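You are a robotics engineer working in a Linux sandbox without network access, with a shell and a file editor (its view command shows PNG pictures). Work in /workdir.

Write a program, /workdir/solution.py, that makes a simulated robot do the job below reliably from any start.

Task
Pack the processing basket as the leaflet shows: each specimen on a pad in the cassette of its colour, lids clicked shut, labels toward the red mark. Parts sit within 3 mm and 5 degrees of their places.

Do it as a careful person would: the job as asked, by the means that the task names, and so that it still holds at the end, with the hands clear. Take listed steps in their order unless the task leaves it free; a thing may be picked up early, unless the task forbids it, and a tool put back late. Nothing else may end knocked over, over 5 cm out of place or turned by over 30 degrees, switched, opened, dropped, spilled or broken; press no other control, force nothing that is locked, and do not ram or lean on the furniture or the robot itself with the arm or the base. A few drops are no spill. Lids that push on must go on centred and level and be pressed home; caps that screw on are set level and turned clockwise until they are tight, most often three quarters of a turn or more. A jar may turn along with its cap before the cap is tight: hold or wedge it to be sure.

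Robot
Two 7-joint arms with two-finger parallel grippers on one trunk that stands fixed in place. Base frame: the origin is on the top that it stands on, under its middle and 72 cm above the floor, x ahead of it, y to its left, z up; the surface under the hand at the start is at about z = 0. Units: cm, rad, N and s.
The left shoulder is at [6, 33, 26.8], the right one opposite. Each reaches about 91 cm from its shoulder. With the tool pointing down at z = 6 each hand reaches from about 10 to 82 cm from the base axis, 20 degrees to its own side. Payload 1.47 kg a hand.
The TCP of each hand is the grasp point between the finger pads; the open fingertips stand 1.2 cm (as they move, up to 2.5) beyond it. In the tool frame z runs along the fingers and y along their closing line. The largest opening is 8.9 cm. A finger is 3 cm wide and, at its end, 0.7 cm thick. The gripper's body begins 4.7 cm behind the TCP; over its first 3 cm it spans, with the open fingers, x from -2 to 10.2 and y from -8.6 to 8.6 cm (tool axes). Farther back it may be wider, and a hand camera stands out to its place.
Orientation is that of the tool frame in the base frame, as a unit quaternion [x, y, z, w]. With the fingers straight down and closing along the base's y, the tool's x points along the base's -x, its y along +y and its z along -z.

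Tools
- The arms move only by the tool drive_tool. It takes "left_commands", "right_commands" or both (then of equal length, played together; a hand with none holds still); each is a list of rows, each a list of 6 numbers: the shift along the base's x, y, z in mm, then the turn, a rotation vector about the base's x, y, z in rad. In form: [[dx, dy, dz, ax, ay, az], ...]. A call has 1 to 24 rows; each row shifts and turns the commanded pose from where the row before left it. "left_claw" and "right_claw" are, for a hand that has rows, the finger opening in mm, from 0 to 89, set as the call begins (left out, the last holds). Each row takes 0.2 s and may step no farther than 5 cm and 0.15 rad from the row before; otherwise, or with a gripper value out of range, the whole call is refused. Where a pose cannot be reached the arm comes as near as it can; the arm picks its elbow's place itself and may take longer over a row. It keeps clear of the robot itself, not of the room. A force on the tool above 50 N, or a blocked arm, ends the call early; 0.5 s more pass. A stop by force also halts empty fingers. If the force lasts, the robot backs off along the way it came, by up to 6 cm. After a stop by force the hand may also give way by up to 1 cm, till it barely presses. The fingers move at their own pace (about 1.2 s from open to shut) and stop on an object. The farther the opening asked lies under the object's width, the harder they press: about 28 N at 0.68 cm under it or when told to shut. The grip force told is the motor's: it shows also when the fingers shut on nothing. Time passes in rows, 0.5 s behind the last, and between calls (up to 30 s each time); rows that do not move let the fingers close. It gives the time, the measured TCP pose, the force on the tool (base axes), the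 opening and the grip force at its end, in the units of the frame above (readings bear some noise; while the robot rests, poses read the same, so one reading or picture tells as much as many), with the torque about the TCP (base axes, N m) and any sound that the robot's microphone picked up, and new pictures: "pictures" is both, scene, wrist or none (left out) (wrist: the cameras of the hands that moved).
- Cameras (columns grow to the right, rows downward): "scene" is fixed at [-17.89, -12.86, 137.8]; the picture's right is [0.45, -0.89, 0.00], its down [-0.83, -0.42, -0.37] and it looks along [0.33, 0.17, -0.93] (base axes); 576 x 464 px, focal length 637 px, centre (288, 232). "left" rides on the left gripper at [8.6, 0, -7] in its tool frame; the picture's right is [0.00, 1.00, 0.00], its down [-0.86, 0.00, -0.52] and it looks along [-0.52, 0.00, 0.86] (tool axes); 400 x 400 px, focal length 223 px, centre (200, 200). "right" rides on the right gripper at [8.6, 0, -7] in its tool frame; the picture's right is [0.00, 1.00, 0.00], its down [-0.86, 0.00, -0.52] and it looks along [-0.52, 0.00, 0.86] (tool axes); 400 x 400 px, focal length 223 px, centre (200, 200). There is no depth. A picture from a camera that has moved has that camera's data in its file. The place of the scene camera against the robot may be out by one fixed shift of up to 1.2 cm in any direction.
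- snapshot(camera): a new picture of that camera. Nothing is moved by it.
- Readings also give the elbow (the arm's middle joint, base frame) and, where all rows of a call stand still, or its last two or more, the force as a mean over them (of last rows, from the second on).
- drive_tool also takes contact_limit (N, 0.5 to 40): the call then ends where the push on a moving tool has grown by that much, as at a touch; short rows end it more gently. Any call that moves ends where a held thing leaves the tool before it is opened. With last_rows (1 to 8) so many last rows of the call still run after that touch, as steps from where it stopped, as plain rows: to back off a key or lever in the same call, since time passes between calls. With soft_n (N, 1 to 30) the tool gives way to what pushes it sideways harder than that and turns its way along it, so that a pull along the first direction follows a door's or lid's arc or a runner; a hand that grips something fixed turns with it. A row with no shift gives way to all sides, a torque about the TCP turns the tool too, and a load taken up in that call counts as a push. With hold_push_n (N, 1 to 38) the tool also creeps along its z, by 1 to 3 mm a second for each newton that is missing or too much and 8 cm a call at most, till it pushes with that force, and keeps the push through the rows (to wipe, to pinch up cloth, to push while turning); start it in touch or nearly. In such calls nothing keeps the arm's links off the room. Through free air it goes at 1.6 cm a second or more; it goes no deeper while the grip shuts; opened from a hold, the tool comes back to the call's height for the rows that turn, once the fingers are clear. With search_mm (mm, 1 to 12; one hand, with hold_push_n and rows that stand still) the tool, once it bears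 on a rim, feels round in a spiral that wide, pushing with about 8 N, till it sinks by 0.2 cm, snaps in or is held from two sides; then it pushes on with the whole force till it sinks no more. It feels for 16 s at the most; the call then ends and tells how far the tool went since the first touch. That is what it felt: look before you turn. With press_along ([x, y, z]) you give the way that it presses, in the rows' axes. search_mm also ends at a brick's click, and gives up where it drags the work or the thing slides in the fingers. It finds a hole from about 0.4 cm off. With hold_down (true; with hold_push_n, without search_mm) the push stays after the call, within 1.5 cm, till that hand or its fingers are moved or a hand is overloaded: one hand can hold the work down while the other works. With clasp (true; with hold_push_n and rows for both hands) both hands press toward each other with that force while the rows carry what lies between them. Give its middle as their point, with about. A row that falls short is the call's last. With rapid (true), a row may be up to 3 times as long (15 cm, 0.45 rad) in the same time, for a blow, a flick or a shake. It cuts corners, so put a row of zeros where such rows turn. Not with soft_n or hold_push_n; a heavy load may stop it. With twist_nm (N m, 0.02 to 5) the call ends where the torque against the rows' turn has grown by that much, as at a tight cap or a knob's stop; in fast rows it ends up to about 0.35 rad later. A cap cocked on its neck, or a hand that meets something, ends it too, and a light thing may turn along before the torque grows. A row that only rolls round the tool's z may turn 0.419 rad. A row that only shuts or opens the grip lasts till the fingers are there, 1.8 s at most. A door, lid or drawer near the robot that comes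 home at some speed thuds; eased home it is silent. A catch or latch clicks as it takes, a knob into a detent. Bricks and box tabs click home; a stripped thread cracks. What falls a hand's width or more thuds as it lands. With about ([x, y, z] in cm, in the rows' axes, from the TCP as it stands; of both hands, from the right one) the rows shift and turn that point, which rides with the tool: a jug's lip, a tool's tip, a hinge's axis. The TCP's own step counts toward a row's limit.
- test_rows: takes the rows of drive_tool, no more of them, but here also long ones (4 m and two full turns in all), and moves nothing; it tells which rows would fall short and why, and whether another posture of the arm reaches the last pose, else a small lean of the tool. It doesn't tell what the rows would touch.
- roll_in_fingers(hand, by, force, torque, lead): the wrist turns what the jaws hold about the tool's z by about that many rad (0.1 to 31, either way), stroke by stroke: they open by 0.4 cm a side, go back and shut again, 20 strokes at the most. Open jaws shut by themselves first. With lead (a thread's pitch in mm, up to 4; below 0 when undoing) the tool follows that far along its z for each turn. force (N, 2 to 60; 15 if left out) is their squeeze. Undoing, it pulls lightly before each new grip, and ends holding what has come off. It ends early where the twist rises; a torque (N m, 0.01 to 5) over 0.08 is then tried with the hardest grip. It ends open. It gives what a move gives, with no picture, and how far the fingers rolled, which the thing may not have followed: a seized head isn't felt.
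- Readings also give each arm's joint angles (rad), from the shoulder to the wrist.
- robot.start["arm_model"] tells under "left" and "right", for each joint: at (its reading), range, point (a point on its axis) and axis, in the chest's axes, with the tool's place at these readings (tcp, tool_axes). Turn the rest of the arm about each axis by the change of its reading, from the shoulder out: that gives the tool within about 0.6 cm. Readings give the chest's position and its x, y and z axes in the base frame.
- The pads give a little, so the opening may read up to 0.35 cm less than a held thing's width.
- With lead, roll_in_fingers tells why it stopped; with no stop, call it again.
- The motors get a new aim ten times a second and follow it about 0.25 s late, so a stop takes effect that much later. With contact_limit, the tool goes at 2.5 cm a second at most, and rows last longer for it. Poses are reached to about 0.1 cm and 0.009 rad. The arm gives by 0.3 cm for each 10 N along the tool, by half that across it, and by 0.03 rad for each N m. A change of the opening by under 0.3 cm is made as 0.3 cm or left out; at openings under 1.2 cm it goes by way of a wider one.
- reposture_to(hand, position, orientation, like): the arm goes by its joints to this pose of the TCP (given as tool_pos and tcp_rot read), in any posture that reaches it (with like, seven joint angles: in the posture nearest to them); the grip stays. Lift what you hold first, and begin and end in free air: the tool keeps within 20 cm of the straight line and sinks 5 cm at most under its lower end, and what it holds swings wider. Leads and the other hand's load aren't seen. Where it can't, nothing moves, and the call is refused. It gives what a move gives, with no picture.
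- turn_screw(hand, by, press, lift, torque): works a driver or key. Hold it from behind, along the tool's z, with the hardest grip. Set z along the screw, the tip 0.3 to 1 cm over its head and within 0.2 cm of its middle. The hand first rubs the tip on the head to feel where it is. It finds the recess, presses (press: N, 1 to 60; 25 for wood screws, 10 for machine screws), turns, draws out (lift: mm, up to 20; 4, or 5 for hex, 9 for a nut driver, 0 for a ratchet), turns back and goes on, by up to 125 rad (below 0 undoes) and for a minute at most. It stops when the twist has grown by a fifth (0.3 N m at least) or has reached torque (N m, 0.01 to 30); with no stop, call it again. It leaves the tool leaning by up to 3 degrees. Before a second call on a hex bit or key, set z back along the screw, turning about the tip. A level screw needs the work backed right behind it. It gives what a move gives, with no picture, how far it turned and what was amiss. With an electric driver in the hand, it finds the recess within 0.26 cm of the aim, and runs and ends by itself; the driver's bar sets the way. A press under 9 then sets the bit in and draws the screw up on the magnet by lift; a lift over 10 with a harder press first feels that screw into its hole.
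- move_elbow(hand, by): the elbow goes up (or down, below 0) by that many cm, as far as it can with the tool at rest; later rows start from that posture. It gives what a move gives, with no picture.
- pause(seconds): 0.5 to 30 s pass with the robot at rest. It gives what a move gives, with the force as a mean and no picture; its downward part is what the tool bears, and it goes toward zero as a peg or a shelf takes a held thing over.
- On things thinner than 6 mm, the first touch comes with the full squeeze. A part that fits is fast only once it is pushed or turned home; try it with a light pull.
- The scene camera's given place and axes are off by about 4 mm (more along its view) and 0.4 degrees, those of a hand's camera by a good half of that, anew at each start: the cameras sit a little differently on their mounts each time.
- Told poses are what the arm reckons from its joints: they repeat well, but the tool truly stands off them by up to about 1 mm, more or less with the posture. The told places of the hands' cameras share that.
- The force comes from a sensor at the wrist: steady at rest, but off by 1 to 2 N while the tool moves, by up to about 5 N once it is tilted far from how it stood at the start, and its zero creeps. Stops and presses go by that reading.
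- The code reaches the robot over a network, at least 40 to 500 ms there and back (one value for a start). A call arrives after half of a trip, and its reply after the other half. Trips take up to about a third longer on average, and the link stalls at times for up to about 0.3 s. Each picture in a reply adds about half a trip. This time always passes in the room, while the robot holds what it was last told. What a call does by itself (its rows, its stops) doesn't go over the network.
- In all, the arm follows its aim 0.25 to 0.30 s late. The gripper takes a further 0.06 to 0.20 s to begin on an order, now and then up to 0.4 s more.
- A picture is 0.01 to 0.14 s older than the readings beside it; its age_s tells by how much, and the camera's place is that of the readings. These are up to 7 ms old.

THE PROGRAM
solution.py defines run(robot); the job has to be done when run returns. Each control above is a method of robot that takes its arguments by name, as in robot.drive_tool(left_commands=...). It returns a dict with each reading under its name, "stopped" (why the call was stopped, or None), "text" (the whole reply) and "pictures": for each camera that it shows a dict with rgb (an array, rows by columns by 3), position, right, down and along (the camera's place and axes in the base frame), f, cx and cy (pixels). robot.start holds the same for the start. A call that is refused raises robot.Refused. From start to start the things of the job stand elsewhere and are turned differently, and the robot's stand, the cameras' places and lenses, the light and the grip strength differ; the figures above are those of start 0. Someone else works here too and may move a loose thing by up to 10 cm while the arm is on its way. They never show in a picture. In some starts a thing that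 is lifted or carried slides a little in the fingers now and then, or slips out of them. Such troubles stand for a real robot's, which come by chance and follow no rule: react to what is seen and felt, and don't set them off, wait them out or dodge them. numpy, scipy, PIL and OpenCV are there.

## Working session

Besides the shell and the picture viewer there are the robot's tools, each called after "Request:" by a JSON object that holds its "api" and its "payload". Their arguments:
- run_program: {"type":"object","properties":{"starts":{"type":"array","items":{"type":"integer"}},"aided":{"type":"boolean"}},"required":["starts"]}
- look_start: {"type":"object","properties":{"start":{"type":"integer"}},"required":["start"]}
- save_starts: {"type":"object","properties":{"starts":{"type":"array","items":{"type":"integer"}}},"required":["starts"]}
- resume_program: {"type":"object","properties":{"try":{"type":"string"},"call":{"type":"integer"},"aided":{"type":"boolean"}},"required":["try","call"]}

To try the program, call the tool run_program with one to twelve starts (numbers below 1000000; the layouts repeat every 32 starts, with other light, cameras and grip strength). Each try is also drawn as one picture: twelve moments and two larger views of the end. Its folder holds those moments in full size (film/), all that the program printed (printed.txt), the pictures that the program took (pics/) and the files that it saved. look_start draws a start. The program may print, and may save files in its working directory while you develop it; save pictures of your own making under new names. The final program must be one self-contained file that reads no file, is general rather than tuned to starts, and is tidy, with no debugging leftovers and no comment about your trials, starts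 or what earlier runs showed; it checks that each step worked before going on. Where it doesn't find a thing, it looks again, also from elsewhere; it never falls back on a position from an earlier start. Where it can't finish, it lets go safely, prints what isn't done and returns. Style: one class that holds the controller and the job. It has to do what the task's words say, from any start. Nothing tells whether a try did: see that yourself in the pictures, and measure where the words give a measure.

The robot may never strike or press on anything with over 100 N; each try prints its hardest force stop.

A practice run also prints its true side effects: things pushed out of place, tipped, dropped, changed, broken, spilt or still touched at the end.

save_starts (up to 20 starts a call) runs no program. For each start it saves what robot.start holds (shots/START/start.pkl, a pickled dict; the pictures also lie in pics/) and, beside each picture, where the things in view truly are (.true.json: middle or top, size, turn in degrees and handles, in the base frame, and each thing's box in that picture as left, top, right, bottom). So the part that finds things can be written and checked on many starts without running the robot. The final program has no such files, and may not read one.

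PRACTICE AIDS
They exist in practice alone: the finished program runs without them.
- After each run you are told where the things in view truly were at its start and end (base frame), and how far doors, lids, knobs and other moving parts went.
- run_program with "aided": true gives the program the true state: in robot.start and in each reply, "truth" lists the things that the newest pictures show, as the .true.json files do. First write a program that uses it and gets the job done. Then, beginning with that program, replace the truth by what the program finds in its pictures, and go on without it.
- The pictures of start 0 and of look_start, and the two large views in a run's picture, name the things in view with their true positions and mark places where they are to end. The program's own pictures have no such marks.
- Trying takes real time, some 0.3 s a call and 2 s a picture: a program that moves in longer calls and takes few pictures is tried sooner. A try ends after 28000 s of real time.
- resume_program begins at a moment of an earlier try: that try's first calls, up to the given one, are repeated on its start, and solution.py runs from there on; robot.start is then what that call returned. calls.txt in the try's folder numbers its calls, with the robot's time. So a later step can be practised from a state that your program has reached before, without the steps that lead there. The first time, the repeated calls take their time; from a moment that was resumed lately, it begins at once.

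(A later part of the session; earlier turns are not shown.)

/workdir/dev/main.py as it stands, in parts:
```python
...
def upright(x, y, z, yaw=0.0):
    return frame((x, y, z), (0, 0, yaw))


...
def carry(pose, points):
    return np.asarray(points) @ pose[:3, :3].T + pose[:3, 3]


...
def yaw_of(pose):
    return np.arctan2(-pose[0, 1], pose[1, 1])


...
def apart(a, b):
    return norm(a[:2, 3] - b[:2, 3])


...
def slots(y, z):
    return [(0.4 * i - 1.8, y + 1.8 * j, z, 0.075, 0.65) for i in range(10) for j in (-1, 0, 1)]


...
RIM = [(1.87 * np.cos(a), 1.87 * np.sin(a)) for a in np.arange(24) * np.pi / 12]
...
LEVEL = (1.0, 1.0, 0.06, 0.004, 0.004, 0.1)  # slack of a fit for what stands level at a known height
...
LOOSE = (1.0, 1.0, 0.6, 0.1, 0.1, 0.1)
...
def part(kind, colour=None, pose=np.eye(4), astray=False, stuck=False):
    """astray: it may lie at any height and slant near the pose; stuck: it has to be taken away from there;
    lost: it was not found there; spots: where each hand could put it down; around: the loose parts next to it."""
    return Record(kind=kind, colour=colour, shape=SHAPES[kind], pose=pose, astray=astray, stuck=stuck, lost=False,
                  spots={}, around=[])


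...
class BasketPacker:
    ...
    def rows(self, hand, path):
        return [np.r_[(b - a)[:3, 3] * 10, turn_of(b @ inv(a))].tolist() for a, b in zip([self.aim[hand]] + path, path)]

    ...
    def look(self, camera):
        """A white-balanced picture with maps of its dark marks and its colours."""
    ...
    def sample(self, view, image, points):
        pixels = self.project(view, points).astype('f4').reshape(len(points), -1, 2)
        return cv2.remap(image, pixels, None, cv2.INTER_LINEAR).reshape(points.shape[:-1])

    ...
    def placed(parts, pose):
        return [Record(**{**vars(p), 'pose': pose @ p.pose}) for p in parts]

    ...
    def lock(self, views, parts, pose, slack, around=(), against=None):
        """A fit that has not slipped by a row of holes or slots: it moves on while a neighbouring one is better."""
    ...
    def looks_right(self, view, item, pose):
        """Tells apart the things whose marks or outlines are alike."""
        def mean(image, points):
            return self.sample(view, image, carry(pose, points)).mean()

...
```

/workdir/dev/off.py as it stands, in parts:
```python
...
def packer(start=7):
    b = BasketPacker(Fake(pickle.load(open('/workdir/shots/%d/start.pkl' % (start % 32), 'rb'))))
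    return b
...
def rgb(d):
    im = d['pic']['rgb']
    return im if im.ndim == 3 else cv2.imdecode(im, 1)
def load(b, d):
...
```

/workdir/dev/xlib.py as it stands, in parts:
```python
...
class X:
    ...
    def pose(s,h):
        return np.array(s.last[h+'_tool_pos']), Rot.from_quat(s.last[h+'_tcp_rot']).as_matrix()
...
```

Request:
{"api": "run_program", "payload": {"starts": [232,233,234,235,236,237,238,239,240,241,242,243]}}

```text
start 232: the program ran to its end; ended at 989 s after 648 calls; force stops 0; side effects: none; picture: runs/051_start232/film.png
truly, at the start (base frame, cm): processing basket middle [32.6, 2.0, 3.9], turned 142.0 degrees; upper tier middle [44.6, 24.9, 1.7], turned -91.0 degrees; large cassette middle [34.4, 39.5, 1.3], turned -91.0 degrees; biopsy pad middle [23.2, -17.0, 1.3], turned -91.0 degrees; inked specimen middle [30.7, -33.1, 1.3], turned -91.0 degrees; large cassette middle [23.8, 20.1, 1.3], turned -91.0 degrees; biopsy pad middle [23.0, -25.0, 1.3], turned -91.0 degrees; inked specimen middle [31.0, -17.1, 1.3], turned -91.0 degrees; large cassette middle [24.0, 39.1, 1.3], turned -91.0 degrees; biopsy pad middle [22.9, -33.0, 1.3], turned -91.0 degrees; inked specimen middle [30.6, -41.1, 1.3], turned -91.0 degrees; large cassette middle [24.9, 28.6, 1.3], turned -180.0 degrees; biopsy pad middle [22.8, -41.0, 1.3], turned -91.0 degrees; inked specimen middle [30.8, -25.1, 1.3], turned -91.0 degrees; basket cover middle [34.3, 25.0, 1.8], turned -91.0 degrees; cassette lid middle [39.3, -17.3, 1.4], turned -91.0 degrees
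truly, at the end (base frame, cm): processing basket middle [32.6, 2.0, 3.9], turned 142.0 degrees; upper tier middle [32.7, 2.0, 5.2], turned -38.0 degrees; basket cover middle [32.6, 1.9, 7.9], turned -38.0 degrees; cassette tray middle [34.2, 29.5, 0.5], turned -91.0 degrees; specimen tray middle [31.3, -29.1, 0.6], turned -91.0 degrees; towel middle [16.8, -72.4, 0.1], its own corners [[-3.5, -56.3, 0.1], [-4.2, -86.5, 0.2], [36.1, -87.9, 0.1], [36.8, -57.8, 0.1]], 100% lying open
The basket is packed.

start 233: the program ran to its end; ended at 1516 s after 924 calls; force stops 0; side effects: none; picture: runs/051_start233/film.png
truly, at the start (base frame, cm): processing basket middle [18.8, -5.0, 3.9], turned 75.0 degrees; upper tier middle [47.2, 12.7, 1.7], turned -101.0 degrees; large cassette middle [45.9, 28.2, 1.3], turned -1.0 degrees; biopsy pad middle [19.0, -24.9, 1.3], turned -102.0 degrees; inked specimen middle [23.3, -42.1, 1.3], turned -102.0 degrees; large cassette middle [25.9, 11.6, 1.3], turned -101.0 degrees; biopsy pad middle [17.3, -32.7, 1.3], turned -102.0 degrees; inked specimen middle [26.6, -26.5, 1.3], turned -102.0 degrees; large cassette middle [29.4, 30.3, 1.3], turned -101.0 degrees; biopsy pad middle [15.7, -40.5, 1.3], turned -102.0 degrees; inked specimen middle [21.6, -50.0, 1.3], turned -102.0 degrees; large cassette middle [27.7, 20.9, 1.3], turned -101.0 degrees; biopsy pad middle [14.0, -48.4, 1.3], turned -102.0 degrees; inked specimen middle [25.0, -34.3, 1.3], turned -102.0 degrees; basket cover middle [37.1, 14.6, 1.8], turned -101.0 degrees; cassette lid middle [34.7, -28.2, 1.4], turned -102.0 degrees
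truly, at the end (base frame, cm): processing basket middle [18.8, -5.0, 3.9], turned 75.0 degrees; upper tier middle [18.9, -4.9, 5.2], turned -105.0 degrees; basket cover middle [18.8, -5.0, 7.9], turned -105.0 degrees; specimen tray middle [24.6, -38.3, 0.6], turned -102.0 degrees; cassette tray middle [37.8, 19.0, 0.5], turned -101.0 degrees; basket leaflet middle [59.2, -22.3, 13.3], turned -99.0 degrees
The basket is packed.

start 234: the program ran to its end; ended at 1517 s after 875 calls; force stops 1, the hardest at 50 N; side effects: none; picture: runs/051_start234/film.png
truly, at the start (base frame, cm): processing basket middle [29.3, 0.5, 3.9], turned 133.0 degrees; upper tier middle [43.6, 23.3, 1.7], turned -91.0 degrees; large cassette middle [33.4, 38.0, 1.3], turned -91.0 degrees; biopsy pad middle [21.2, -18.1, 1.3], turned -90.0 degrees; inked specimen middle [29.0, -34.1, 1.3], turned -90.0 degrees; large cassette middle [22.9, 18.7, 1.3], turned -91.0 degrees; biopsy pad middle [21.2, -26.1, 1.3], turned -90.0 degrees; inked specimen middle [29.0, -18.1, 1.3], turned -90.0 degrees; large cassette middle [23.1, 37.7, 1.3], turned -91.0 degrees; biopsy pad middle [21.2, -34.1, 1.3], turned -90.0 degrees; inked specimen middle [28.9, -42.1, 1.3], turned -90.0 degrees; large cassette middle [23.0, 28.2, 1.3], turned -91.0 degrees; inked specimen middle [29.0, -26.1, 1.3], turned -90.0 degrees; basket cover middle [33.3, 23.5, 1.8], turned -91.0 degrees; cassette lid middle [37.3, -18.1, 1.4], turned -90.0 degrees; cassette lid middle [37.3, -26.1, 1.4], turned -90.0 degrees
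truly, at the end (base frame, cm): processing basket middle [29.3, 0.5, 3.9], turned 133.0 degrees; upper tier middle [29.3, 0.5, 5.2], turned -47.0 degrees; basket cover middle [29.3, 0.5, 7.9], turned -47.0 degrees; specimen tray middle [29.5, -30.1, 0.6], turned -90.0 degrees; cassette tray middle [33.3, 28.0, 0.5], turned -91.0 degrees; towel middle [14.8, -73.7, 0.1], its own corners [[-5.4, -57.6, 0.1], [-6.1, -87.7, 0.2], [34.2, -89.2, 0.1], [34.9, -59.1, 0.1]], 100% lying open
The basket is packed.

start 235: the program ran to its end; ended at 1821 s after 1041 calls; force stops 0; side effects: none; picture: runs/051_start235/film.png
truly, at the start (base frame, cm): processing basket middle [21.8, 6.6, 3.9], turned 76.0 degrees; upper tier middle [45.6, 30.5, 1.7], turned -92.0 degrees; large cassette middle [35.8, 45.4, 1.3], turned -92.0 degrees; biopsy pad middle [21.7, -10.9, 1.3], turned -92.0 degrees; inked specimen middle [28.9, -27.1, 1.3], turned -92.0 degrees; large cassette middle [25.1, 24.7, 1.3], turned -96.0 degrees; biopsy pad middle [21.4, -18.9, 1.3], turned -92.0 degrees; inked specimen middle [29.5, -11.1, 1.3], turned -92.0 degrees; large cassette middle [25.5, 45.3, 1.3], turned -92.0 degrees; biopsy pad middle [21.1, -26.8, 1.3], turned -92.0 degrees; inked specimen middle [28.6, -35.1, 1.3], turned -92.0 degrees; large cassette middle [25.1, 35.8, 1.3], turned -92.0 degrees; biopsy pad middle [20.8, -34.8, 1.3], turned -92.0 degrees; inked specimen middle [29.2, -19.1, 1.3], turned -92.0 degrees; basket cover middle [35.3, 30.9, 1.8], turned -92.0 degrees; cassette lid middle [37.8, -11.4, 1.4], turned -92.0 degrees
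truly, at the end (base frame, cm): processing basket middle [13.4, 6.4, 3.9], turned 81.0 degrees; upper tier middle [13.4, 6.4, 5.2], turned 81.0 degrees; basket cover middle [13.4, 6.4, 7.9], turned 81.0 degrees; cassette tray middle [35.4, 35.4, 0.5], turned -92.0 degrees; specimen tray middle [29.5, -23.2, 0.6], turned -92.0 degrees; towel middle [14.4, -65.9, 0.1], its own corners [[-5.4, -49.2, 0.1], [-6.9, -79.3, 0.2], [33.3, -81.8, 0.1], [34.8, -51.7, 0.1]], 100% lying open
The basket is packed.

start 236: the program ran to its end; ended at 945 s after 619 calls; force stops 0; side effects: none; picture: runs/051_start236/film.png
truly, at the start (base frame, cm): processing basket middle [23.8, -5.5, 3.9], turned 8.0 degrees; upper tier middle [45.3, 16.9, 1.7], turned -91.0 degrees; large cassette middle [40.4, 33.5, 1.3], turned 89.0 degrees; biopsy pad middle [23.7, -26.9, 1.3], turned -91.0 degrees; inked specimen middle [31.1, -43.0, 1.3], turned -91.0 degrees; large cassette middle [24.5, 12.3, 1.3], turned -91.0 degrees; biopsy pad middle [23.5, -34.8, 1.3], turned -91.0 degrees; inked specimen middle [31.5, -27.0, 1.3], turned -91.0 degrees; large cassette middle [30.3, 33.6, 1.3], turned 86.0 degrees; biopsy pad middle [23.3, -42.8, 1.3], turned -91.0 degrees; inked specimen middle [30.9, -51.0, 1.3], turned -91.0 degrees; large cassette middle [24.7, 21.8, 1.3], turned -91.0 degrees; biopsy pad middle [23.1, -50.8, 1.3], turned -91.0 degrees; inked specimen middle [31.3, -35.0, 1.3], turned -91.0 degrees; basket cover middle [35.0, 17.1, 1.8], turned -91.0 degrees; cassette lid middle [39.8, -27.2, 1.4], turned -91.0 degrees
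truly, at the end (base frame, cm): processing basket middle [23.8, -5.5, 3.9], turned 8.0 degrees; upper tier middle [23.9, -5.5, 5.2], turned 8.0 degrees; basket cover middle [23.9, -5.5, 7.9], turned 8.0 degrees; specimen tray middle [31.7, -39.0, 0.6], turned -91.0 degrees; cassette tray middle [35.0, 21.6, 0.5], turned -91.0 degrees
The basket is packed.

start 237: the program ran to its end; ended at 1117 s after 719 calls; force stops 0; side effects: none; picture: runs/051_start237/film.png
truly, at the start (base frame, cm): processing basket middle [28.5, 6.8, 3.9], turned 177.0 degrees; upper tier middle [41.4, 30.0, 1.7], turned -79.0 degrees; large cassette middle [28.4, 42.3, 1.3], turned -79.0 degrees; biopsy pad middle [25.6, -14.3, 1.3], turned -83.0 degrees; inked specimen middle [35.4, -29.2, 1.3], turned -83.0 degrees; large cassette middle [21.6, 22.6, 1.3], turned -96.0 degrees; biopsy pad middle [26.7, -22.2, 1.3], turned -83.0 degrees; inked specimen middle [33.3, -13.3, 1.3], turned -83.0 degrees; large cassette middle [18.4, 39.9, 1.3], turned -79.0 degrees; biopsy pad middle [27.7, -30.2, 1.3], turned -83.0 degrees; inked specimen middle [36.5, -37.1, 1.3], turned -83.0 degrees; large cassette middle [20.2, 30.5, 1.3], turned -79.0 degrees; biopsy pad middle [28.7, -38.1, 1.3], turned -83.0 degrees; inked specimen middle [34.4, -21.2, 1.3], turned -83.0 degrees; basket cover middle [31.2, 28.1, 1.8], turned -79.0 degrees; cassette lid middle [41.6, -12.2, 1.4], turned -83.0 degrees
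truly, at the end (base frame, cm): processing basket middle [28.5, 6.8, 3.9], turned 177.0 degrees; upper tier middle [28.5, 6.9, 5.2], turned 177.0 degrees; basket cover middle [28.5, 6.9, 7.9], turned 177.0 degrees; cassette tray middle [30.3, 32.5, 0.5], turned -79.0 degrees; specimen tray middle [35.4, -25.1, 0.6], turned -83.0 degrees; towel middle [27.2, -70.1, 0.1], its own corners [[4.9, -57.0, 0.1], [8.5, -86.9, 0.2], [48.6, -82.6, 0.1], [44.9, -52.7, 0.1]], 100% lying open
The basket is packed.

start 238: the program ran to its end; ended at 1411 s after 832 calls; force stops 0; side effects: none; picture: runs/051_start238/film.png
truly, at the start (base frame, cm): processing basket middle [33.7, 3.0, 3.9], turned 24.0 degrees; upper tier middle [50.2, 26.8, 1.7], turned -98.0 degrees; large cassette middle [41.8, 42.6, 1.3], turned -98.0 degrees; biopsy pad middle [24.3, -11.9, 1.3], turned -100.0 degrees; inked specimen middle [29.1, -29.0, 1.3], turned -100.0 degrees; large cassette middle [29.0, 24.7, 1.3], turned -98.0 degrees; biopsy pad middle [22.9, -19.8, 1.3], turned -100.0 degrees; inked specimen middle [32.0, -13.3, 1.3], turned -100.0 degrees; large cassette middle [31.6, 43.5, 1.3], turned -98.0 degrees; biopsy pad middle [21.4, -27.6, 1.3], turned -100.0 degrees; inked specimen middle [27.6, -36.9, 1.3], turned -100.0 degrees; large cassette middle [30.3, 34.1, 1.3], turned -98.0 degrees; biopsy pad middle [20.0, -35.5, 1.3], turned -100.0 degrees; inked specimen middle [30.5, -21.2, 1.3], turned -100.0 degrees; basket cover middle [40.0, 28.2, 1.8], turned -98.0 degrees; cassette lid middle [40.2, -14.8, 1.4], turned -100.0 degrees
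truly, at the end (base frame, cm): processing basket middle [33.7, 3.0, 3.9], turned 24.0 degrees; upper tier middle [33.7, 2.9, 5.2], turned -156.0 degrees; basket cover middle [33.7, 2.9, 7.9], turned -156.0 degrees; cassette tray middle [40.5, 32.7, 0.5], turned -98.0 degrees; specimen tray middle [30.3, -25.2, 0.6], turned -100.0 degrees; towel middle [10.0, -66.1, 0.1], its own corners [[-8.2, -47.6, 0.1], [-12.5, -77.5, 0.2], [27.3, -83.7, 0.1], [31.7, -53.9, 0.1]], 100% lying open
The basket is packed.

start 239: the program ran to its end; ended at 954 s after 646 calls; force stops 0; side effects: none; picture: runs/051_start239/film.png
truly, at the start (base frame, cm): processing basket middle [26.6, 10.2, 3.9], turned -137.0 degrees; upper tier middle [44.4, 34.1, 1.7], turned -91.0 degrees; large cassette middle [34.4, 48.9, 1.3], turned -91.0 degrees; biopsy pad middle [22.9, -8.7, 1.3], turned -95.0 degrees; inked specimen middle [29.4, -25.3, 1.3], turned -95.0 degrees; large cassette middle [23.6, 29.7, 1.3], turned -91.0 degrees; biopsy pad middle [22.2, -16.7, 1.3], turned -95.0 degrees; inked specimen middle [30.7, -9.4, 1.3], turned -95.0 degrees; large cassette middle [24.1, 48.7, 1.3], turned -91.0 degrees; biopsy pad middle [21.6, -24.7, 1.3], turned -95.0 degrees; inked specimen middle [28.7, -33.3, 1.3], turned -95.0 degrees; large cassette middle [23.8, 39.2, 1.3], turned -91.0 degrees; biopsy pad middle [20.9, -32.7, 1.3], turned -95.0 degrees; inked specimen middle [30.0, -17.4, 1.3], turned -95.0 degrees; basket cover middle [34.1, 34.4, 1.8], turned -91.0 degrees; cassette lid middle [38.9, -10.1, 1.4], turned -95.0 degrees
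truly, at the end (base frame, cm): processing basket middle [26.6, 10.2, 3.9], turned -137.0 degrees; upper tier middle [26.6, 10.3, 5.2], turned -137.0 degrees; basket cover middle [26.6, 10.2, 7.9], turned -137.0 degrees; cassette tray middle [34.1, 38.9, 0.5], turned -91.0 degrees; towel middle [14.2, -64.4, 0.1], its own corners [[-5.7, -47.9, 0.1], [-7.0, -78.0, 0.2], [33.3, -80.2, 0.1], [34.5, -50.1, 0.1]], 100% lying open; specimen tray middle [30.2, -21.4, 0.6], turned -95.0 degrees
The basket is packed.

start 240: the program ran to its end; ended at 1271 s after 731 calls; force stops 0; side effects: none; picture: runs/051_start240/film.png
truly, at the start (base frame, cm): processing basket middle [28.0, 2.1, 3.9], turned 154.0 degrees; upper tier middle [42.0, 27.9, 1.7], turned -84.0 degrees; large cassette middle [30.1, 41.2, 1.3], turned -84.0 degrees; biopsy pad middle [23.2, -14.9, 1.3], turned -84.0 degrees; inked specimen middle [32.5, -30.0, 1.3], turned -84.0 degrees; large cassette middle [21.9, 20.7, 1.3], turned -84.0 degrees; biopsy pad middle [24.0, -22.8, 1.3], turned -84.0 degrees; inked specimen middle [31.0, -14.1, 1.3], turned -84.0 degrees; large cassette middle [19.9, 39.6, 1.3], turned -84.0 degrees; biopsy pad middle [24.7, -30.8, 1.3], turned -84.0 degrees; inked specimen middle [33.3, -38.0, 1.3], turned -84.0 degrees; large cassette middle [20.9, 30.2, 1.3], turned -84.0 degrees; biopsy pad middle [25.5, -38.8, 1.3], turned -84.0 degrees; inked specimen middle [31.7, -22.1, 1.3], turned -84.0 degrees; basket cover middle [31.7, 26.8, 1.8], turned -84.0 degrees; cassette lid middle [39.2, -13.3, 1.4], turned -84.0 degrees
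truly, at the end (base frame, cm): processing basket middle [28.0, 2.1, 3.9], turned 154.0 degrees; upper tier middle [28.0, 2.2, 5.2], turned 154.0 degrees; basket cover middle [28.0, 2.1, 7.9], turned 154.0 degrees; cassette tray middle [31.1, 31.3, 0.5], turned -84.0 degrees; specimen tray middle [32.6, -26.0, 0.6], turned -84.0 degrees; towel middle [22.0, -70.8, 0.1], its own corners [[0.5, -56.5, 0.1], [2.3, -86.5, 0.2], [42.5, -84.6, 0.1], [40.7, -54.5, 0.1]], 100% lying open
The basket is packed.

start 241: the program ran to its end; ended at 1205 s after 743 calls; force stops 0; side effects: none; picture: runs/051_start241/film.png
truly, at the start (base frame, cm): processing basket middle [24.7, 3.5, 3.9], turned -171.0 degrees; upper tier middle [41.6, 27.0, 1.7], turned -91.0 degrees; large cassette middle [36.5, 41.9, 1.3], turned 92.0 degrees; biopsy pad middle [19.4, -14.7, 1.3], turned -91.0 degrees; inked specimen middle [27.0, -30.8, 1.3], turned -91.0 degrees; large cassette middle [20.9, 22.3, 1.3], turned -91.0 degrees; biopsy pad middle [19.3, -22.7, 1.3], turned -91.0 degrees; inked specimen middle [27.2, -14.8, 1.3], turned -91.0 degrees; large cassette middle [21.1, 41.3, 1.3], turned -91.0 degrees; biopsy pad middle [19.2, -30.7, 1.3], turned -91.0 degrees; inked specimen middle [26.9, -38.8, 1.3], turned -91.0 degrees; large cassette middle [21.0, 31.8, 1.3], turned -91.0 degrees; biopsy pad middle [19.1, -38.7, 1.3], turned -91.0 degrees; inked specimen middle [27.1, -22.8, 1.3], turned -91.0 degrees; basket cover middle [31.3, 27.2, 1.8], turned -91.0 degrees; cassette lid middle [35.5, -14.9, 1.4], turned -91.0 degrees
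truly, at the end (base frame, cm): processing basket middle [24.7, 3.5, 3.9], turned -171.0 degrees; upper tier middle [24.7, 3.5, 5.2], turned 9.0 degrees; basket cover middle [24.7, 3.5, 7.9], turned 9.0 degrees; cassette tray middle [31.3, 31.7, 0.5], turned -91.0 degrees; specimen tray middle [27.6, -26.8, 0.6], turned -91.0 degrees; towel middle [13.1, -70.1, 0.1], its own corners [[-7.2, -54.0, 0.1], [-7.8, -84.2, 0.2], [32.5, -85.5, 0.1], [33.1, -55.4, 0.1]], 100% lying open
The basket is packed.

start 242: the program ran to its end; ended at 1099 s after 669 calls; force stops 0; side effects: none; picture: runs/051_start242/film.png
truly, at the start (base frame, cm): processing basket middle [22.1, 1.2, 3.9], turned 171.0 degrees; upper tier middle [41.8, 29.8, 1.7], turned -87.0 degrees; large cassette middle [30.6, 43.7, 1.3], turned -87.0 degrees; biopsy pad middle [22.7, -14.9, 1.3], turned -87.0 degrees; inked specimen middle [31.2, -30.5, 1.3], turned -87.0 degrees; large cassette middle [21.4, 23.6, 1.3], turned -87.0 degrees; biopsy pad middle [23.0, -22.9, 1.3], turned -87.0 degrees; inked specimen middle [30.5, -14.5, 1.3], turned -87.0 degrees; large cassette middle [20.3, 42.6, 1.3], turned -87.0 degrees; biopsy pad middle [23.4, -30.8, 1.3], turned -87.0 degrees; inked specimen middle [31.6, -38.5, 1.3], turned -87.0 degrees; large cassette middle [20.9, 33.1, 1.3], turned -87.0 degrees; biopsy pad middle [23.8, -38.8, 1.3], turned -87.0 degrees; inked specimen middle [30.8, -22.5, 1.3], turned -87.0 degrees; basket cover middle [31.5, 29.2, 1.8], turned -87.0 degrees; cassette lid middle [38.8, -14.1, 1.4], turned -87.0 degrees
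truly, at the end (base frame, cm): processing basket middle [22.1, 1.2, 3.9], turned 171.0 degrees; upper tier middle [22.2, 1.3, 5.2], turned -9.0 degrees; basket cover middle [22.1, 1.3, 7.9], turned -9.0 degrees; cassette tray middle [31.1, 33.7, 0.5], turned -87.0 degrees; specimen tray middle [31.5, -26.5, 0.6], turned -87.0 degrees; towel middle [19.6, -70.6, 0.1], its own corners [[-1.6, -55.7, 0.1], [-0.5, -85.8, 0.2], [39.8, -84.8, 0.1], [38.7, -54.7, 0.1]], 100% lying open
The basket is packed.

start 243: the program ran to its end; ended at 949 s after 646 calls; force stops 0; side effects: none; picture: runs/051_start243/film.png
truly, at the start (base frame, cm): processing basket middle [28.9, -5.7, 3.9], turned 20.0 degrees; upper tier middle [46.1, 19.1, 1.7], turned -92.0 degrees; large cassette middle [36.4, 34.1, 1.3], turned -92.0 degrees; biopsy pad middle [22.6, -21.6, 1.3], turned -91.0 degrees; inked specimen middle [30.2, -37.7, 1.3], turned -91.0 degrees; large cassette middle [25.2, 15.0, 1.3], turned -92.0 degrees; biopsy pad middle [22.5, -29.6, 1.3], turned -91.0 degrees; inked specimen middle [30.4, -21.7, 1.3], turned -91.0 degrees; large cassette middle [26.0, 34.0, 1.3], turned -92.0 degrees; biopsy pad middle [22.4, -37.6, 1.3], turned -91.0 degrees; inked specimen middle [30.1, -45.7, 1.3], turned -91.0 degrees; large cassette middle [25.6, 24.5, 1.3], turned -92.0 degrees; biopsy pad middle [22.3, -45.6, 1.3], turned -91.0 degrees; inked specimen middle [30.3, -29.7, 1.3], turned -91.0 degrees; basket cover middle [35.8, 19.6, 1.8], turned -92.0 degrees; cassette lid middle [38.7, -21.8, 1.4], turned -91.0 degrees
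truly, at the end (base frame, cm): processing basket middle [28.9, -5.7, 3.9], turned 20.0 degrees; upper tier middle [28.9, -5.6, 5.2], turned -160.0 degrees; basket cover middle [28.9, -5.7, 7.9], turned -160.0 degrees; specimen tray middle [30.7, -33.7, 0.6], turned -91.0 degrees; cassette tray middle [35.9, 24.1, 0.5], turned -92.0 degrees
The basket is packed.
```

```bash
cd /workdir; R=runs/051_start234; ls $R; ls $R/pics | head -8; cat $R/pics/$(ls $R/pics | grep json | sed -n 20p); echo; head -5 $R/calls.txt; awk '{$1="";$2="";print}' $R/calls.txt | sort | uniq -c; for r in runs/051_*; do echo -n "$r $(ls $r/pics/*.png | wc -l); "; done; cd dev; python3 - <<'E'
import cv2,glob,numpy as np
T=[]
for r in sorted(glob.glob('/workdir/runs/051_*')):
    f=sorted(glob.glob(r+'/film/*.png'))
    a,b=cv2.imread(f[0],0),cv2.imread(f[-1],0)
    im=np.dstack([a,b,b])[:,70:570]; im=cv2.resize(im,None,fx=0.75,fy=0.75,interpolation=cv2.INTER_AREA)
    cv2.putText(im,r[-3:],(2,20),0,0.6,(0,0,255),2); T.append(im)
cv2.imwrite('/tmp/a.png',np.vstack([np.hstack(T[i:i+4]) for i in (0,4,8)]))
E
```

```text
calls.txt
film
film.png
pics
printed.txt
solution.py
000_left.json
000_left.png
000_right.json
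000_right.png
000_scene.json
000_scene.png
001_scene.json
001_scene.png
{"position": [49.09, 28.66, 34.99], "right": [-0.1039, -0.9946, -0.0005], "down": [-0.8511, 0.0886, 0.5176], "along": [-0.5148, 0.0543, -0.8556], "f": 222.9, "cx": 200.0, "cy": 200.0, "age_s": 0.073}
1 0.1 s snapshot
2 4.9 s reposture_to
3 8.8 s reposture_to
4 9.0 s snapshot
5 14.7 s reposture_to
    435   s drive_tool
    206   s reposture_to
    158   s snapshot
     75   s test_rows
runs/051_start232 118; runs/051_start233 162; runs/051_start234 161; runs/051_start235 171; runs/051_start236 117; runs/051_start237 140; runs/051_start238 154; runs/051_start239 120; runs/051_start240 132; runs/051_start241 122; runs/051_start242 119; runs/051_start243 120; 
```

View /tmp/a.png

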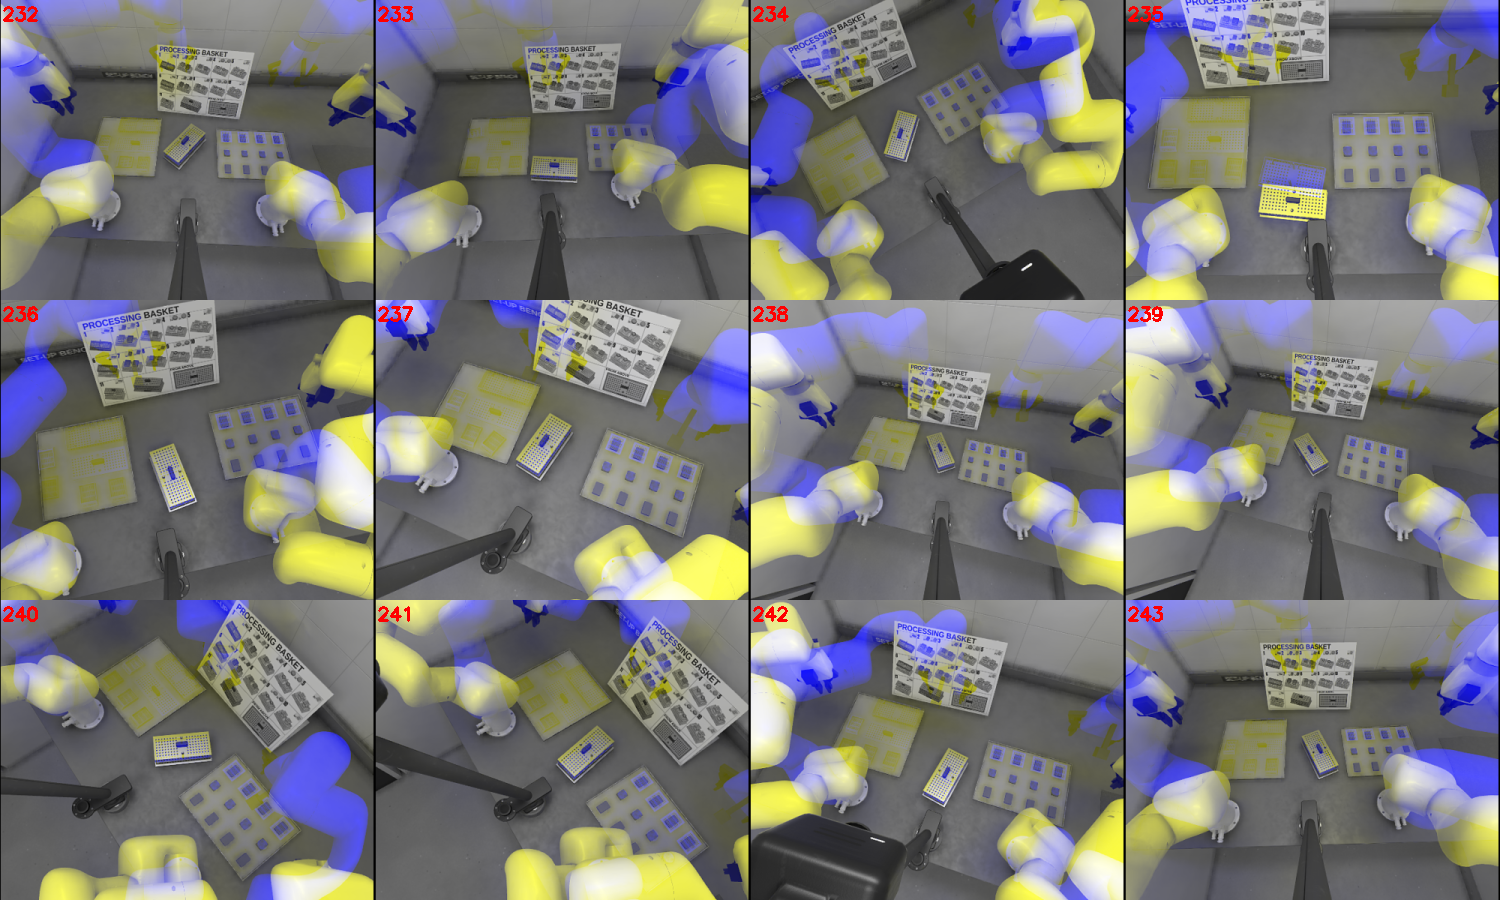

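```bash
cd /workdir/dev; cat > inside.py <<'E'
from off import *
import json
B={232:(32.6,2.0,142),233:(18.8,-5.0,75),234:(29.3,.5,133),235:(13.4,6.4,81),236:(23.8,-5.5,8),237:(28.5,6.8,177),238:(33.7,3.0,24),239:(26.6,10.2,-137),240:(28,2.1,154),241:(24.7,3.5,-171),242:(22.1,1.2,171),243:(28.9,-5.7,20)}
S=18; W,H=21*S,11*S; rows=[]
for n,(x,y,a) in B.items():
    b=packer(n); P=upright(x,y,0.05,np.radians(a)); V=[]
    for f in sorted(glob.glob('/workdir/runs/051_start%d/pics/*.png'%n)):
        if 'scene' in f: continue
        j=json.load(open(f[:-3]+'json'))
        if np.hypot(j['position'][0]-x,j['position'][1]-y)>22 or j['position'][2]>27: continue
        b.robot.pic=dict(j,rgb=cv2.imread(f)[...,::-1]); v=b.look('scene'); v.name=f[-13:-4].strip('/'); V.append(v)
    def flat(v,img,z):
        pl=P@[[1/S,0,-W/2/S],[0,-1/S,H/2/S],[0,0,z],[0,0,1]]
        return cv2.warpPerspective(img,v.lens@(inv(v.eye)@pl)[:3],(W,H),flags=cv2.INTER_LINEAR|cv2.WARP_INVERSE_MAP)
    T=[]
    for fl,cols in ((1.8,('yellow','green')),(4.3,('blue','orange'))):
        def sc(v):
            s=[]
            for c,xx in zip(cols,(-4.1,4.1)):
                s.append(b.sample(v,v.maps['tan'].astype('f4'),carry(P,[(xx+u*.7,.65+w*.7,fl+1.37) for u,w in RIM])).mean())
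                s.append(b.sample(v,v.maps[c].astype('f4'),carry(P,[(xx+u,w,fl+1.7) for u in np.linspace(-2.3,2.3,9) for w in (-2.3,3.6)])).mean()*1.3)
            return round(min(min(s),0.8),1)
        i=max(range(len(V)),key=lambda i:(sc(V[i]),V[i].eye[2,3]>17,i)); v=V[i]
        im=np.ascontiguousarray(np.clip(flat(v,v.rgb,fl+1.37)[...,::-1]*1.15,0,255).astype('u1'))
        for xx in (-4.1,4.1): cv2.circle(im,(int(round((W/2+xx*S)*16)),int(round((H/2-.65*S)*16))),int(2.2*S*16),(255,0,255),1,cv2.LINE_AA,4)
        cv2.putText(im,'%d %s'%(n,v.name[:3]),(150,14),0,0.45,(0,0,255),1); T.append(im)
        def sl(v):
            return min(b.sample(v,v.maps['dark'],carry(P,[(xx+m[0]+dx,m[1],fl+2.03) for m in slots(.65,0)])).mean()-b.sample(v,v.maps['dark'],carry(P,[(xx+m[0]+dx+.2,m[1],fl+2.03) for m in slots(.65,0)])).mean() for xx in (-4.1,4.1) for dx in (0,))
        def white(v):
            g=[b.sample(v,v.rgb.min(2),carry(P,[(xx+u,.65+w,fl+2) for u in np.linspace(-2.3,2.3,7) for w in (-2.85,-.9,.9,2.85)])) for xx in (-4.1,4.1)]
            return min(np.percentile(k,15) for k in g)/255
        later=[u for u in V[i+1:] if 'right' in u.name][:14]
        v=max(later,key=lambda u:white(u)+0.3*abs(sl(u))+0.2*(u.eye[2,3]>17))
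        im=np.ascontiguousarray(np.clip(flat(v,v.rgb,fl+2.0)[...,::-1],0,255).astype('u1'))
        for xx in (-4.1,4.1): cv2.rectangle(im,(int(round(W/2+(xx-2.9)*S)),int(round(H/2-4.05*S))),(int(round(W/2+(xx+2.9)*S)),int(round(H/2+2.75*S))),(255,0,255),1)
        cv2.putText(im,v.name[:3],(170,14),0,0.45,(0,0,255),1); T.append(im)
    rows.append(np.hstack(T))
cv2.imwrite('/tmp/in1.png',np.vstack(rows[:6])); cv2.imwrite('/tmp/in2.png',np.vstack(rows[6:]))
E
python3 inside.py
```

```text
(no output)
```

View /tmp/in1.png

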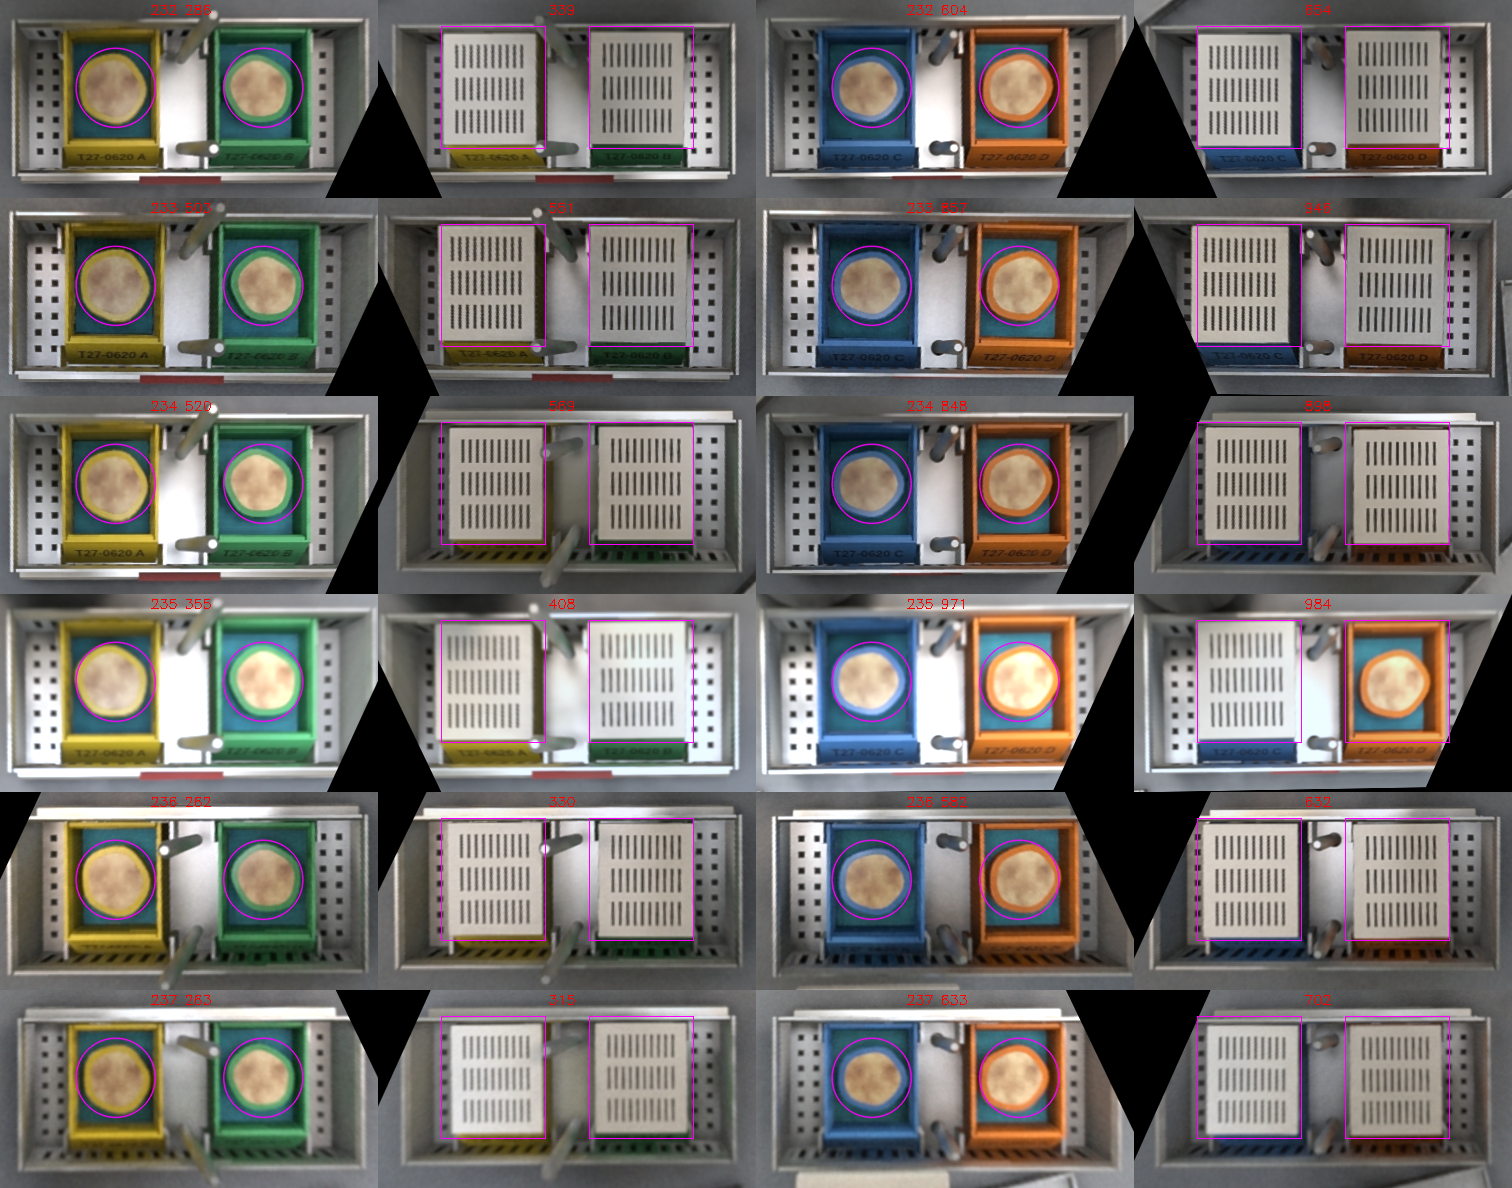

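View /tmp/in2.png

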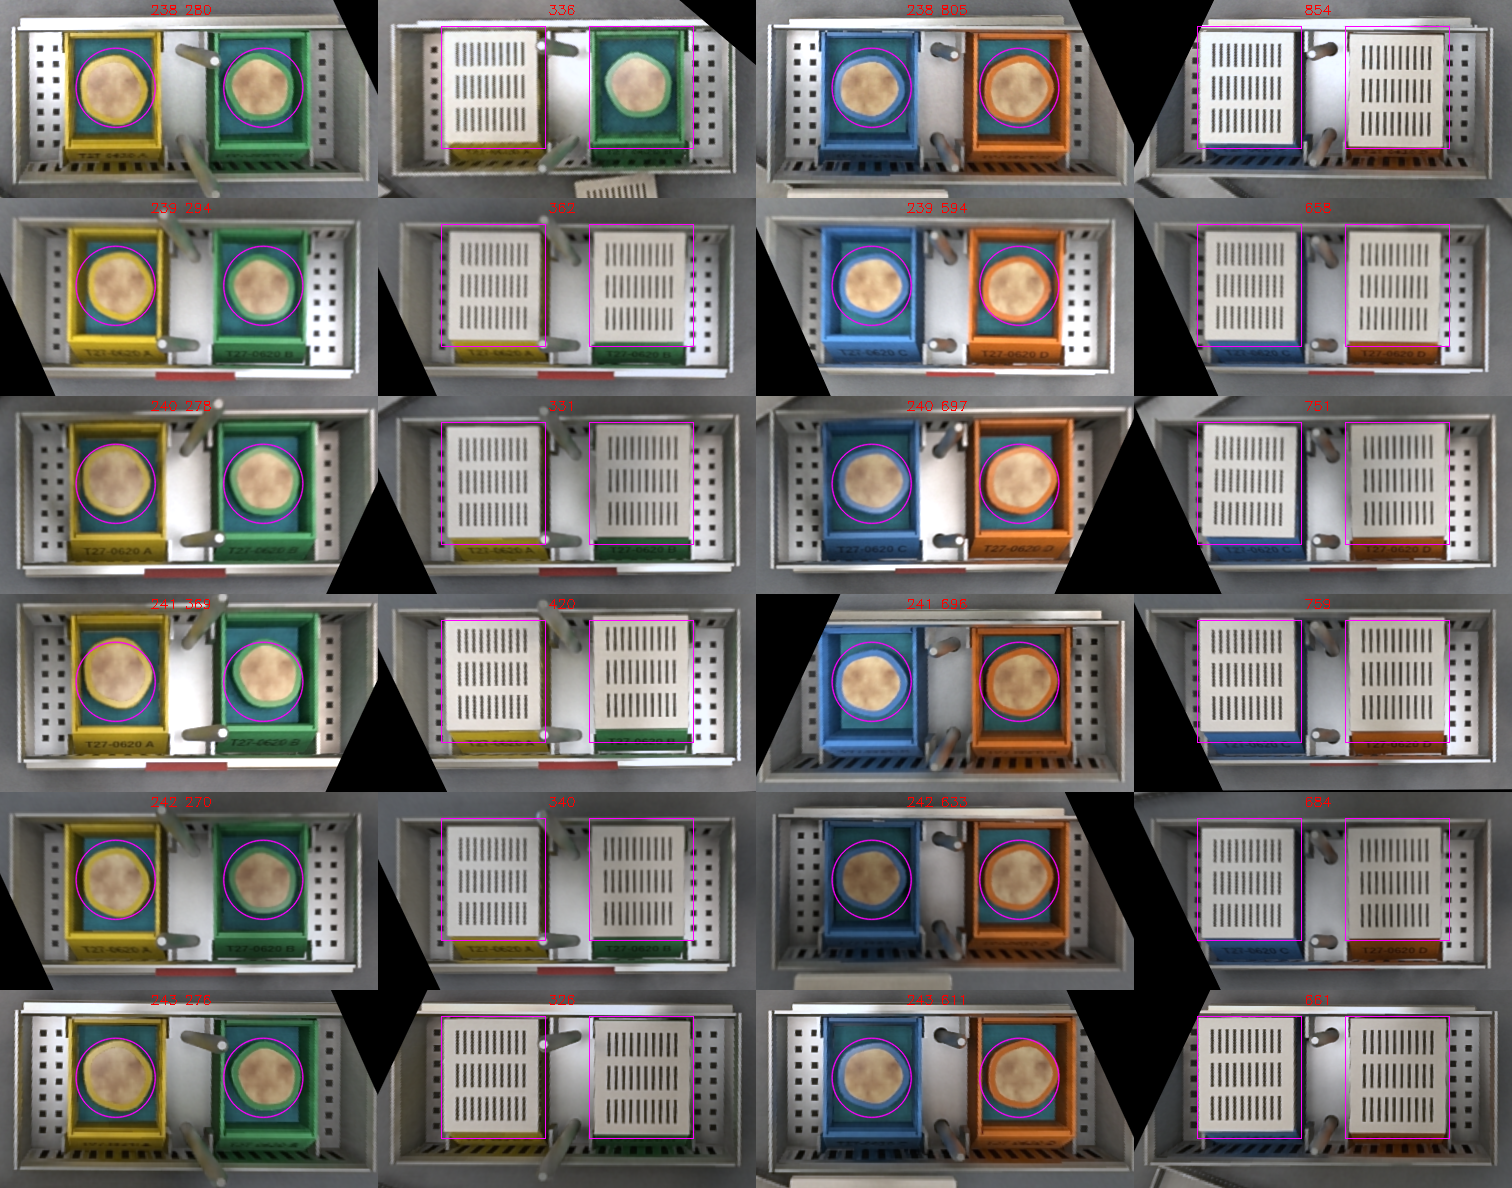

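```bash
cd /workdir/dev; cat > measure.py <<'E'
from off import *
import json
B={232:(32.6,2.0,142),233:(18.8,-5.0,75),234:(29.3,.5,133),235:(13.4,6.4,81),236:(23.8,-5.5,8),237:(28.5,6.8,177),238:(33.7,3.0,24),239:(26.6,10.2,-137),240:(28,2.1,154),241:(24.7,3.5,-171),242:(22.1,1.2,171),243:(28.9,-5.7,20)}
tiles=[]
for n,(x,y,a) in B.items():
    b=packer(n); P=upright(x,y,0,np.radians(a)); V=[]; ex=[]; prev=-99
    fs=sorted(glob.glob('/workdir/runs/051_start%d/pics/*.png'%n),key=lambda f:int(f.split('/')[-1].split('_')[0]))
    for k,f in enumerate(fs):
        if 'scene' in f or k<4: continue
        j=json.load(open(f[:-3]+'json')); no=int(f.split('/')[-1].split('_')[0])
        if abs(j['position'][2]-23)<0.25 and abs(j['along'][2]+.856)<.01:
            if k-prev>3:
                im=cv2.resize(cv2.imread(f),(250,250),interpolation=cv2.INTER_AREA); cv2.putText(im,'%d #%d'%(n,no),(2,244),0,0.55,(0,0,255),2); tiles.append(im); ex.append(no)
            prev=k
        if np.hypot(j['position'][0]-x,j['position'][1]-y)>10 or not 18<j['position'][2]<22.5: continue
        b.robot.pic=dict(j,rgb=cv2.imread(f)[...,::-1]); v=b.look('scene'); v.no=no; v.tool=upright(0,0,500); v.gripper=np.array([(0,1,0,1,0,1)]); V.append(v)
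    out=[]
    for base,z0,fl,cols in (('basket',0,1.8,('yellow','green')),('tier',4.0,4.3,('blue','orange'))):
        cas=[part('cassette',c,upright(xx,0,fl)) for c,xx in zip(cols,(-4.1,4.1))]; lids=[part('lid',None,upright(xx,.65,fl+1.4)) for xx in (-4.1,4.1)]
        best={}
        for v in V:
            F=b.lock([v],[part(base,None,upright(0,0,z0))],P,LOOSE[:3]+LEVEL[3:],b.placed(cas+lids,P))
            if F.share<0.85 or F.count<25 or abs(F.pose[2,3])>.7 or apart(F.pose,P)>.6: continue
            for kind,z in (('specimen',.67),('lid',1.4)):
                R=[]
                for c,xx in zip(cols,(-4.1,4.1)):
                    G=F.pose@upright(xx,.65,fl+z); it=part(kind,c if kind=='specimen' else None)
                    g=b.lock([v],[it],G,(.4,.4,.05,.01,.01,.08),b.placed(cas,F.pose) if kind=='specimen' else [], 'teal' if kind=='specimen' else None)
                    if g.share>.7 and g.count>14 and b.looks_right(v,it,g.pose): o=inv(G)@g.pose; R.append((norm(o[:2,3])*10,abs(np.degrees(yaw_of(o)))))
                if len(R)==2: best[kind]=(v.no,R)
        out+=['%s#%d %s'%(k[0],best[k][0],' '.join('%.1f'%r[0]+('/%.0fd'%r[1])*(k=='lid') for r in best[k][1])) if k in best else k+' ??' for k in ('specimen','lid')]
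    print(n,' | '.join(out),'examine',ex,flush=True)
tiles+=[np.zeros_like(tiles[0])]*(-len(tiles)%6)
cv2.imwrite('/tmp/ex.png',np.vstack([np.hstack(tiles[i:i+6]) for i in range(0,len(tiles),6)]))
E
time python3 measure.py
```

```text
232 s#286 0.2 1.1 | l#339 0.6/0d 0.8/0d | s#604 0.6 1.4 | l#654 0.7/0d 0.7/0d examine [381]
233 s#503 1.0 0.9 | l#551 0.2/0d 0.7/0d | s#857 0.8 0.3 | l#946 0.2/0d 0.3/1d examine [153, 187, 221, 428, 469, 593, 894, 973]
234 s#520 1.4 0.6 | l#569 0.5/0d 0.8/0d | s#848 0.3 0.9 | l#898 0.4/0d 0.8/0d examine [155, 282, 319, 339, 386, 408, 617, 924]
235 s#355 0.4 1.3 | lid ?? | specimen ?? | l#1069 0.3/0d 0.1/0d examine [197, 273, 460, 769, 816, 843, 1037, 1095]
236 s#280 1.3 0.8 | l#330 0.7/0d 1.4/0d | s#582 1.0 0.4 | l#632 0.3/0d 0.2/1d examine [373, 659]
237 s#263 0.1 1.3 | l#315 0.2/0d 0.1/0d | s#633 0.4 0.4 | l#702 0.5/1d 0.5/0d examine [359, 491, 516, 672, 731]
238 s#280 0.4 0.3 | l#434 0.4/0d 1.0/0d | s#805 0.5 1.1 | l#854 0.5/0d 0.6/0d examine [316, 474, 629, 734, 758]
239 s#312 1.3 0.6 | l#362 0.6/0d 0.1/0d | s#609 0.5 0.9 | l#658 0.2/0d 0.3/0d examine [225, 402, 685]
240 s#278 0.9 0.5 | l#331 0.9/0d 0.6/1d | s#697 0.7 0.9 | l#751 0.8/2d 0.1/0d examine [372, 563, 681, 706, 777]
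241 specimen ?? | lid ?? | s#696 1.6 1.1 | lid ?? examine [463, 786]
242 s#287 0.4 1.2 | l#340 0.3/0d 0.9/0d | s#633 1.0 1.0 | l#684 0.7/0d 0.4/0d examine [382, 485, 711]
243 s#276 0.2 0.6 | lid ?? | s#611 0.6 0.3 | l#661 0.4/0d 0.1/0d examine [368, 591, 688]
real	1m12.520s
user	1m12.366s
sys	0m0.344s
```

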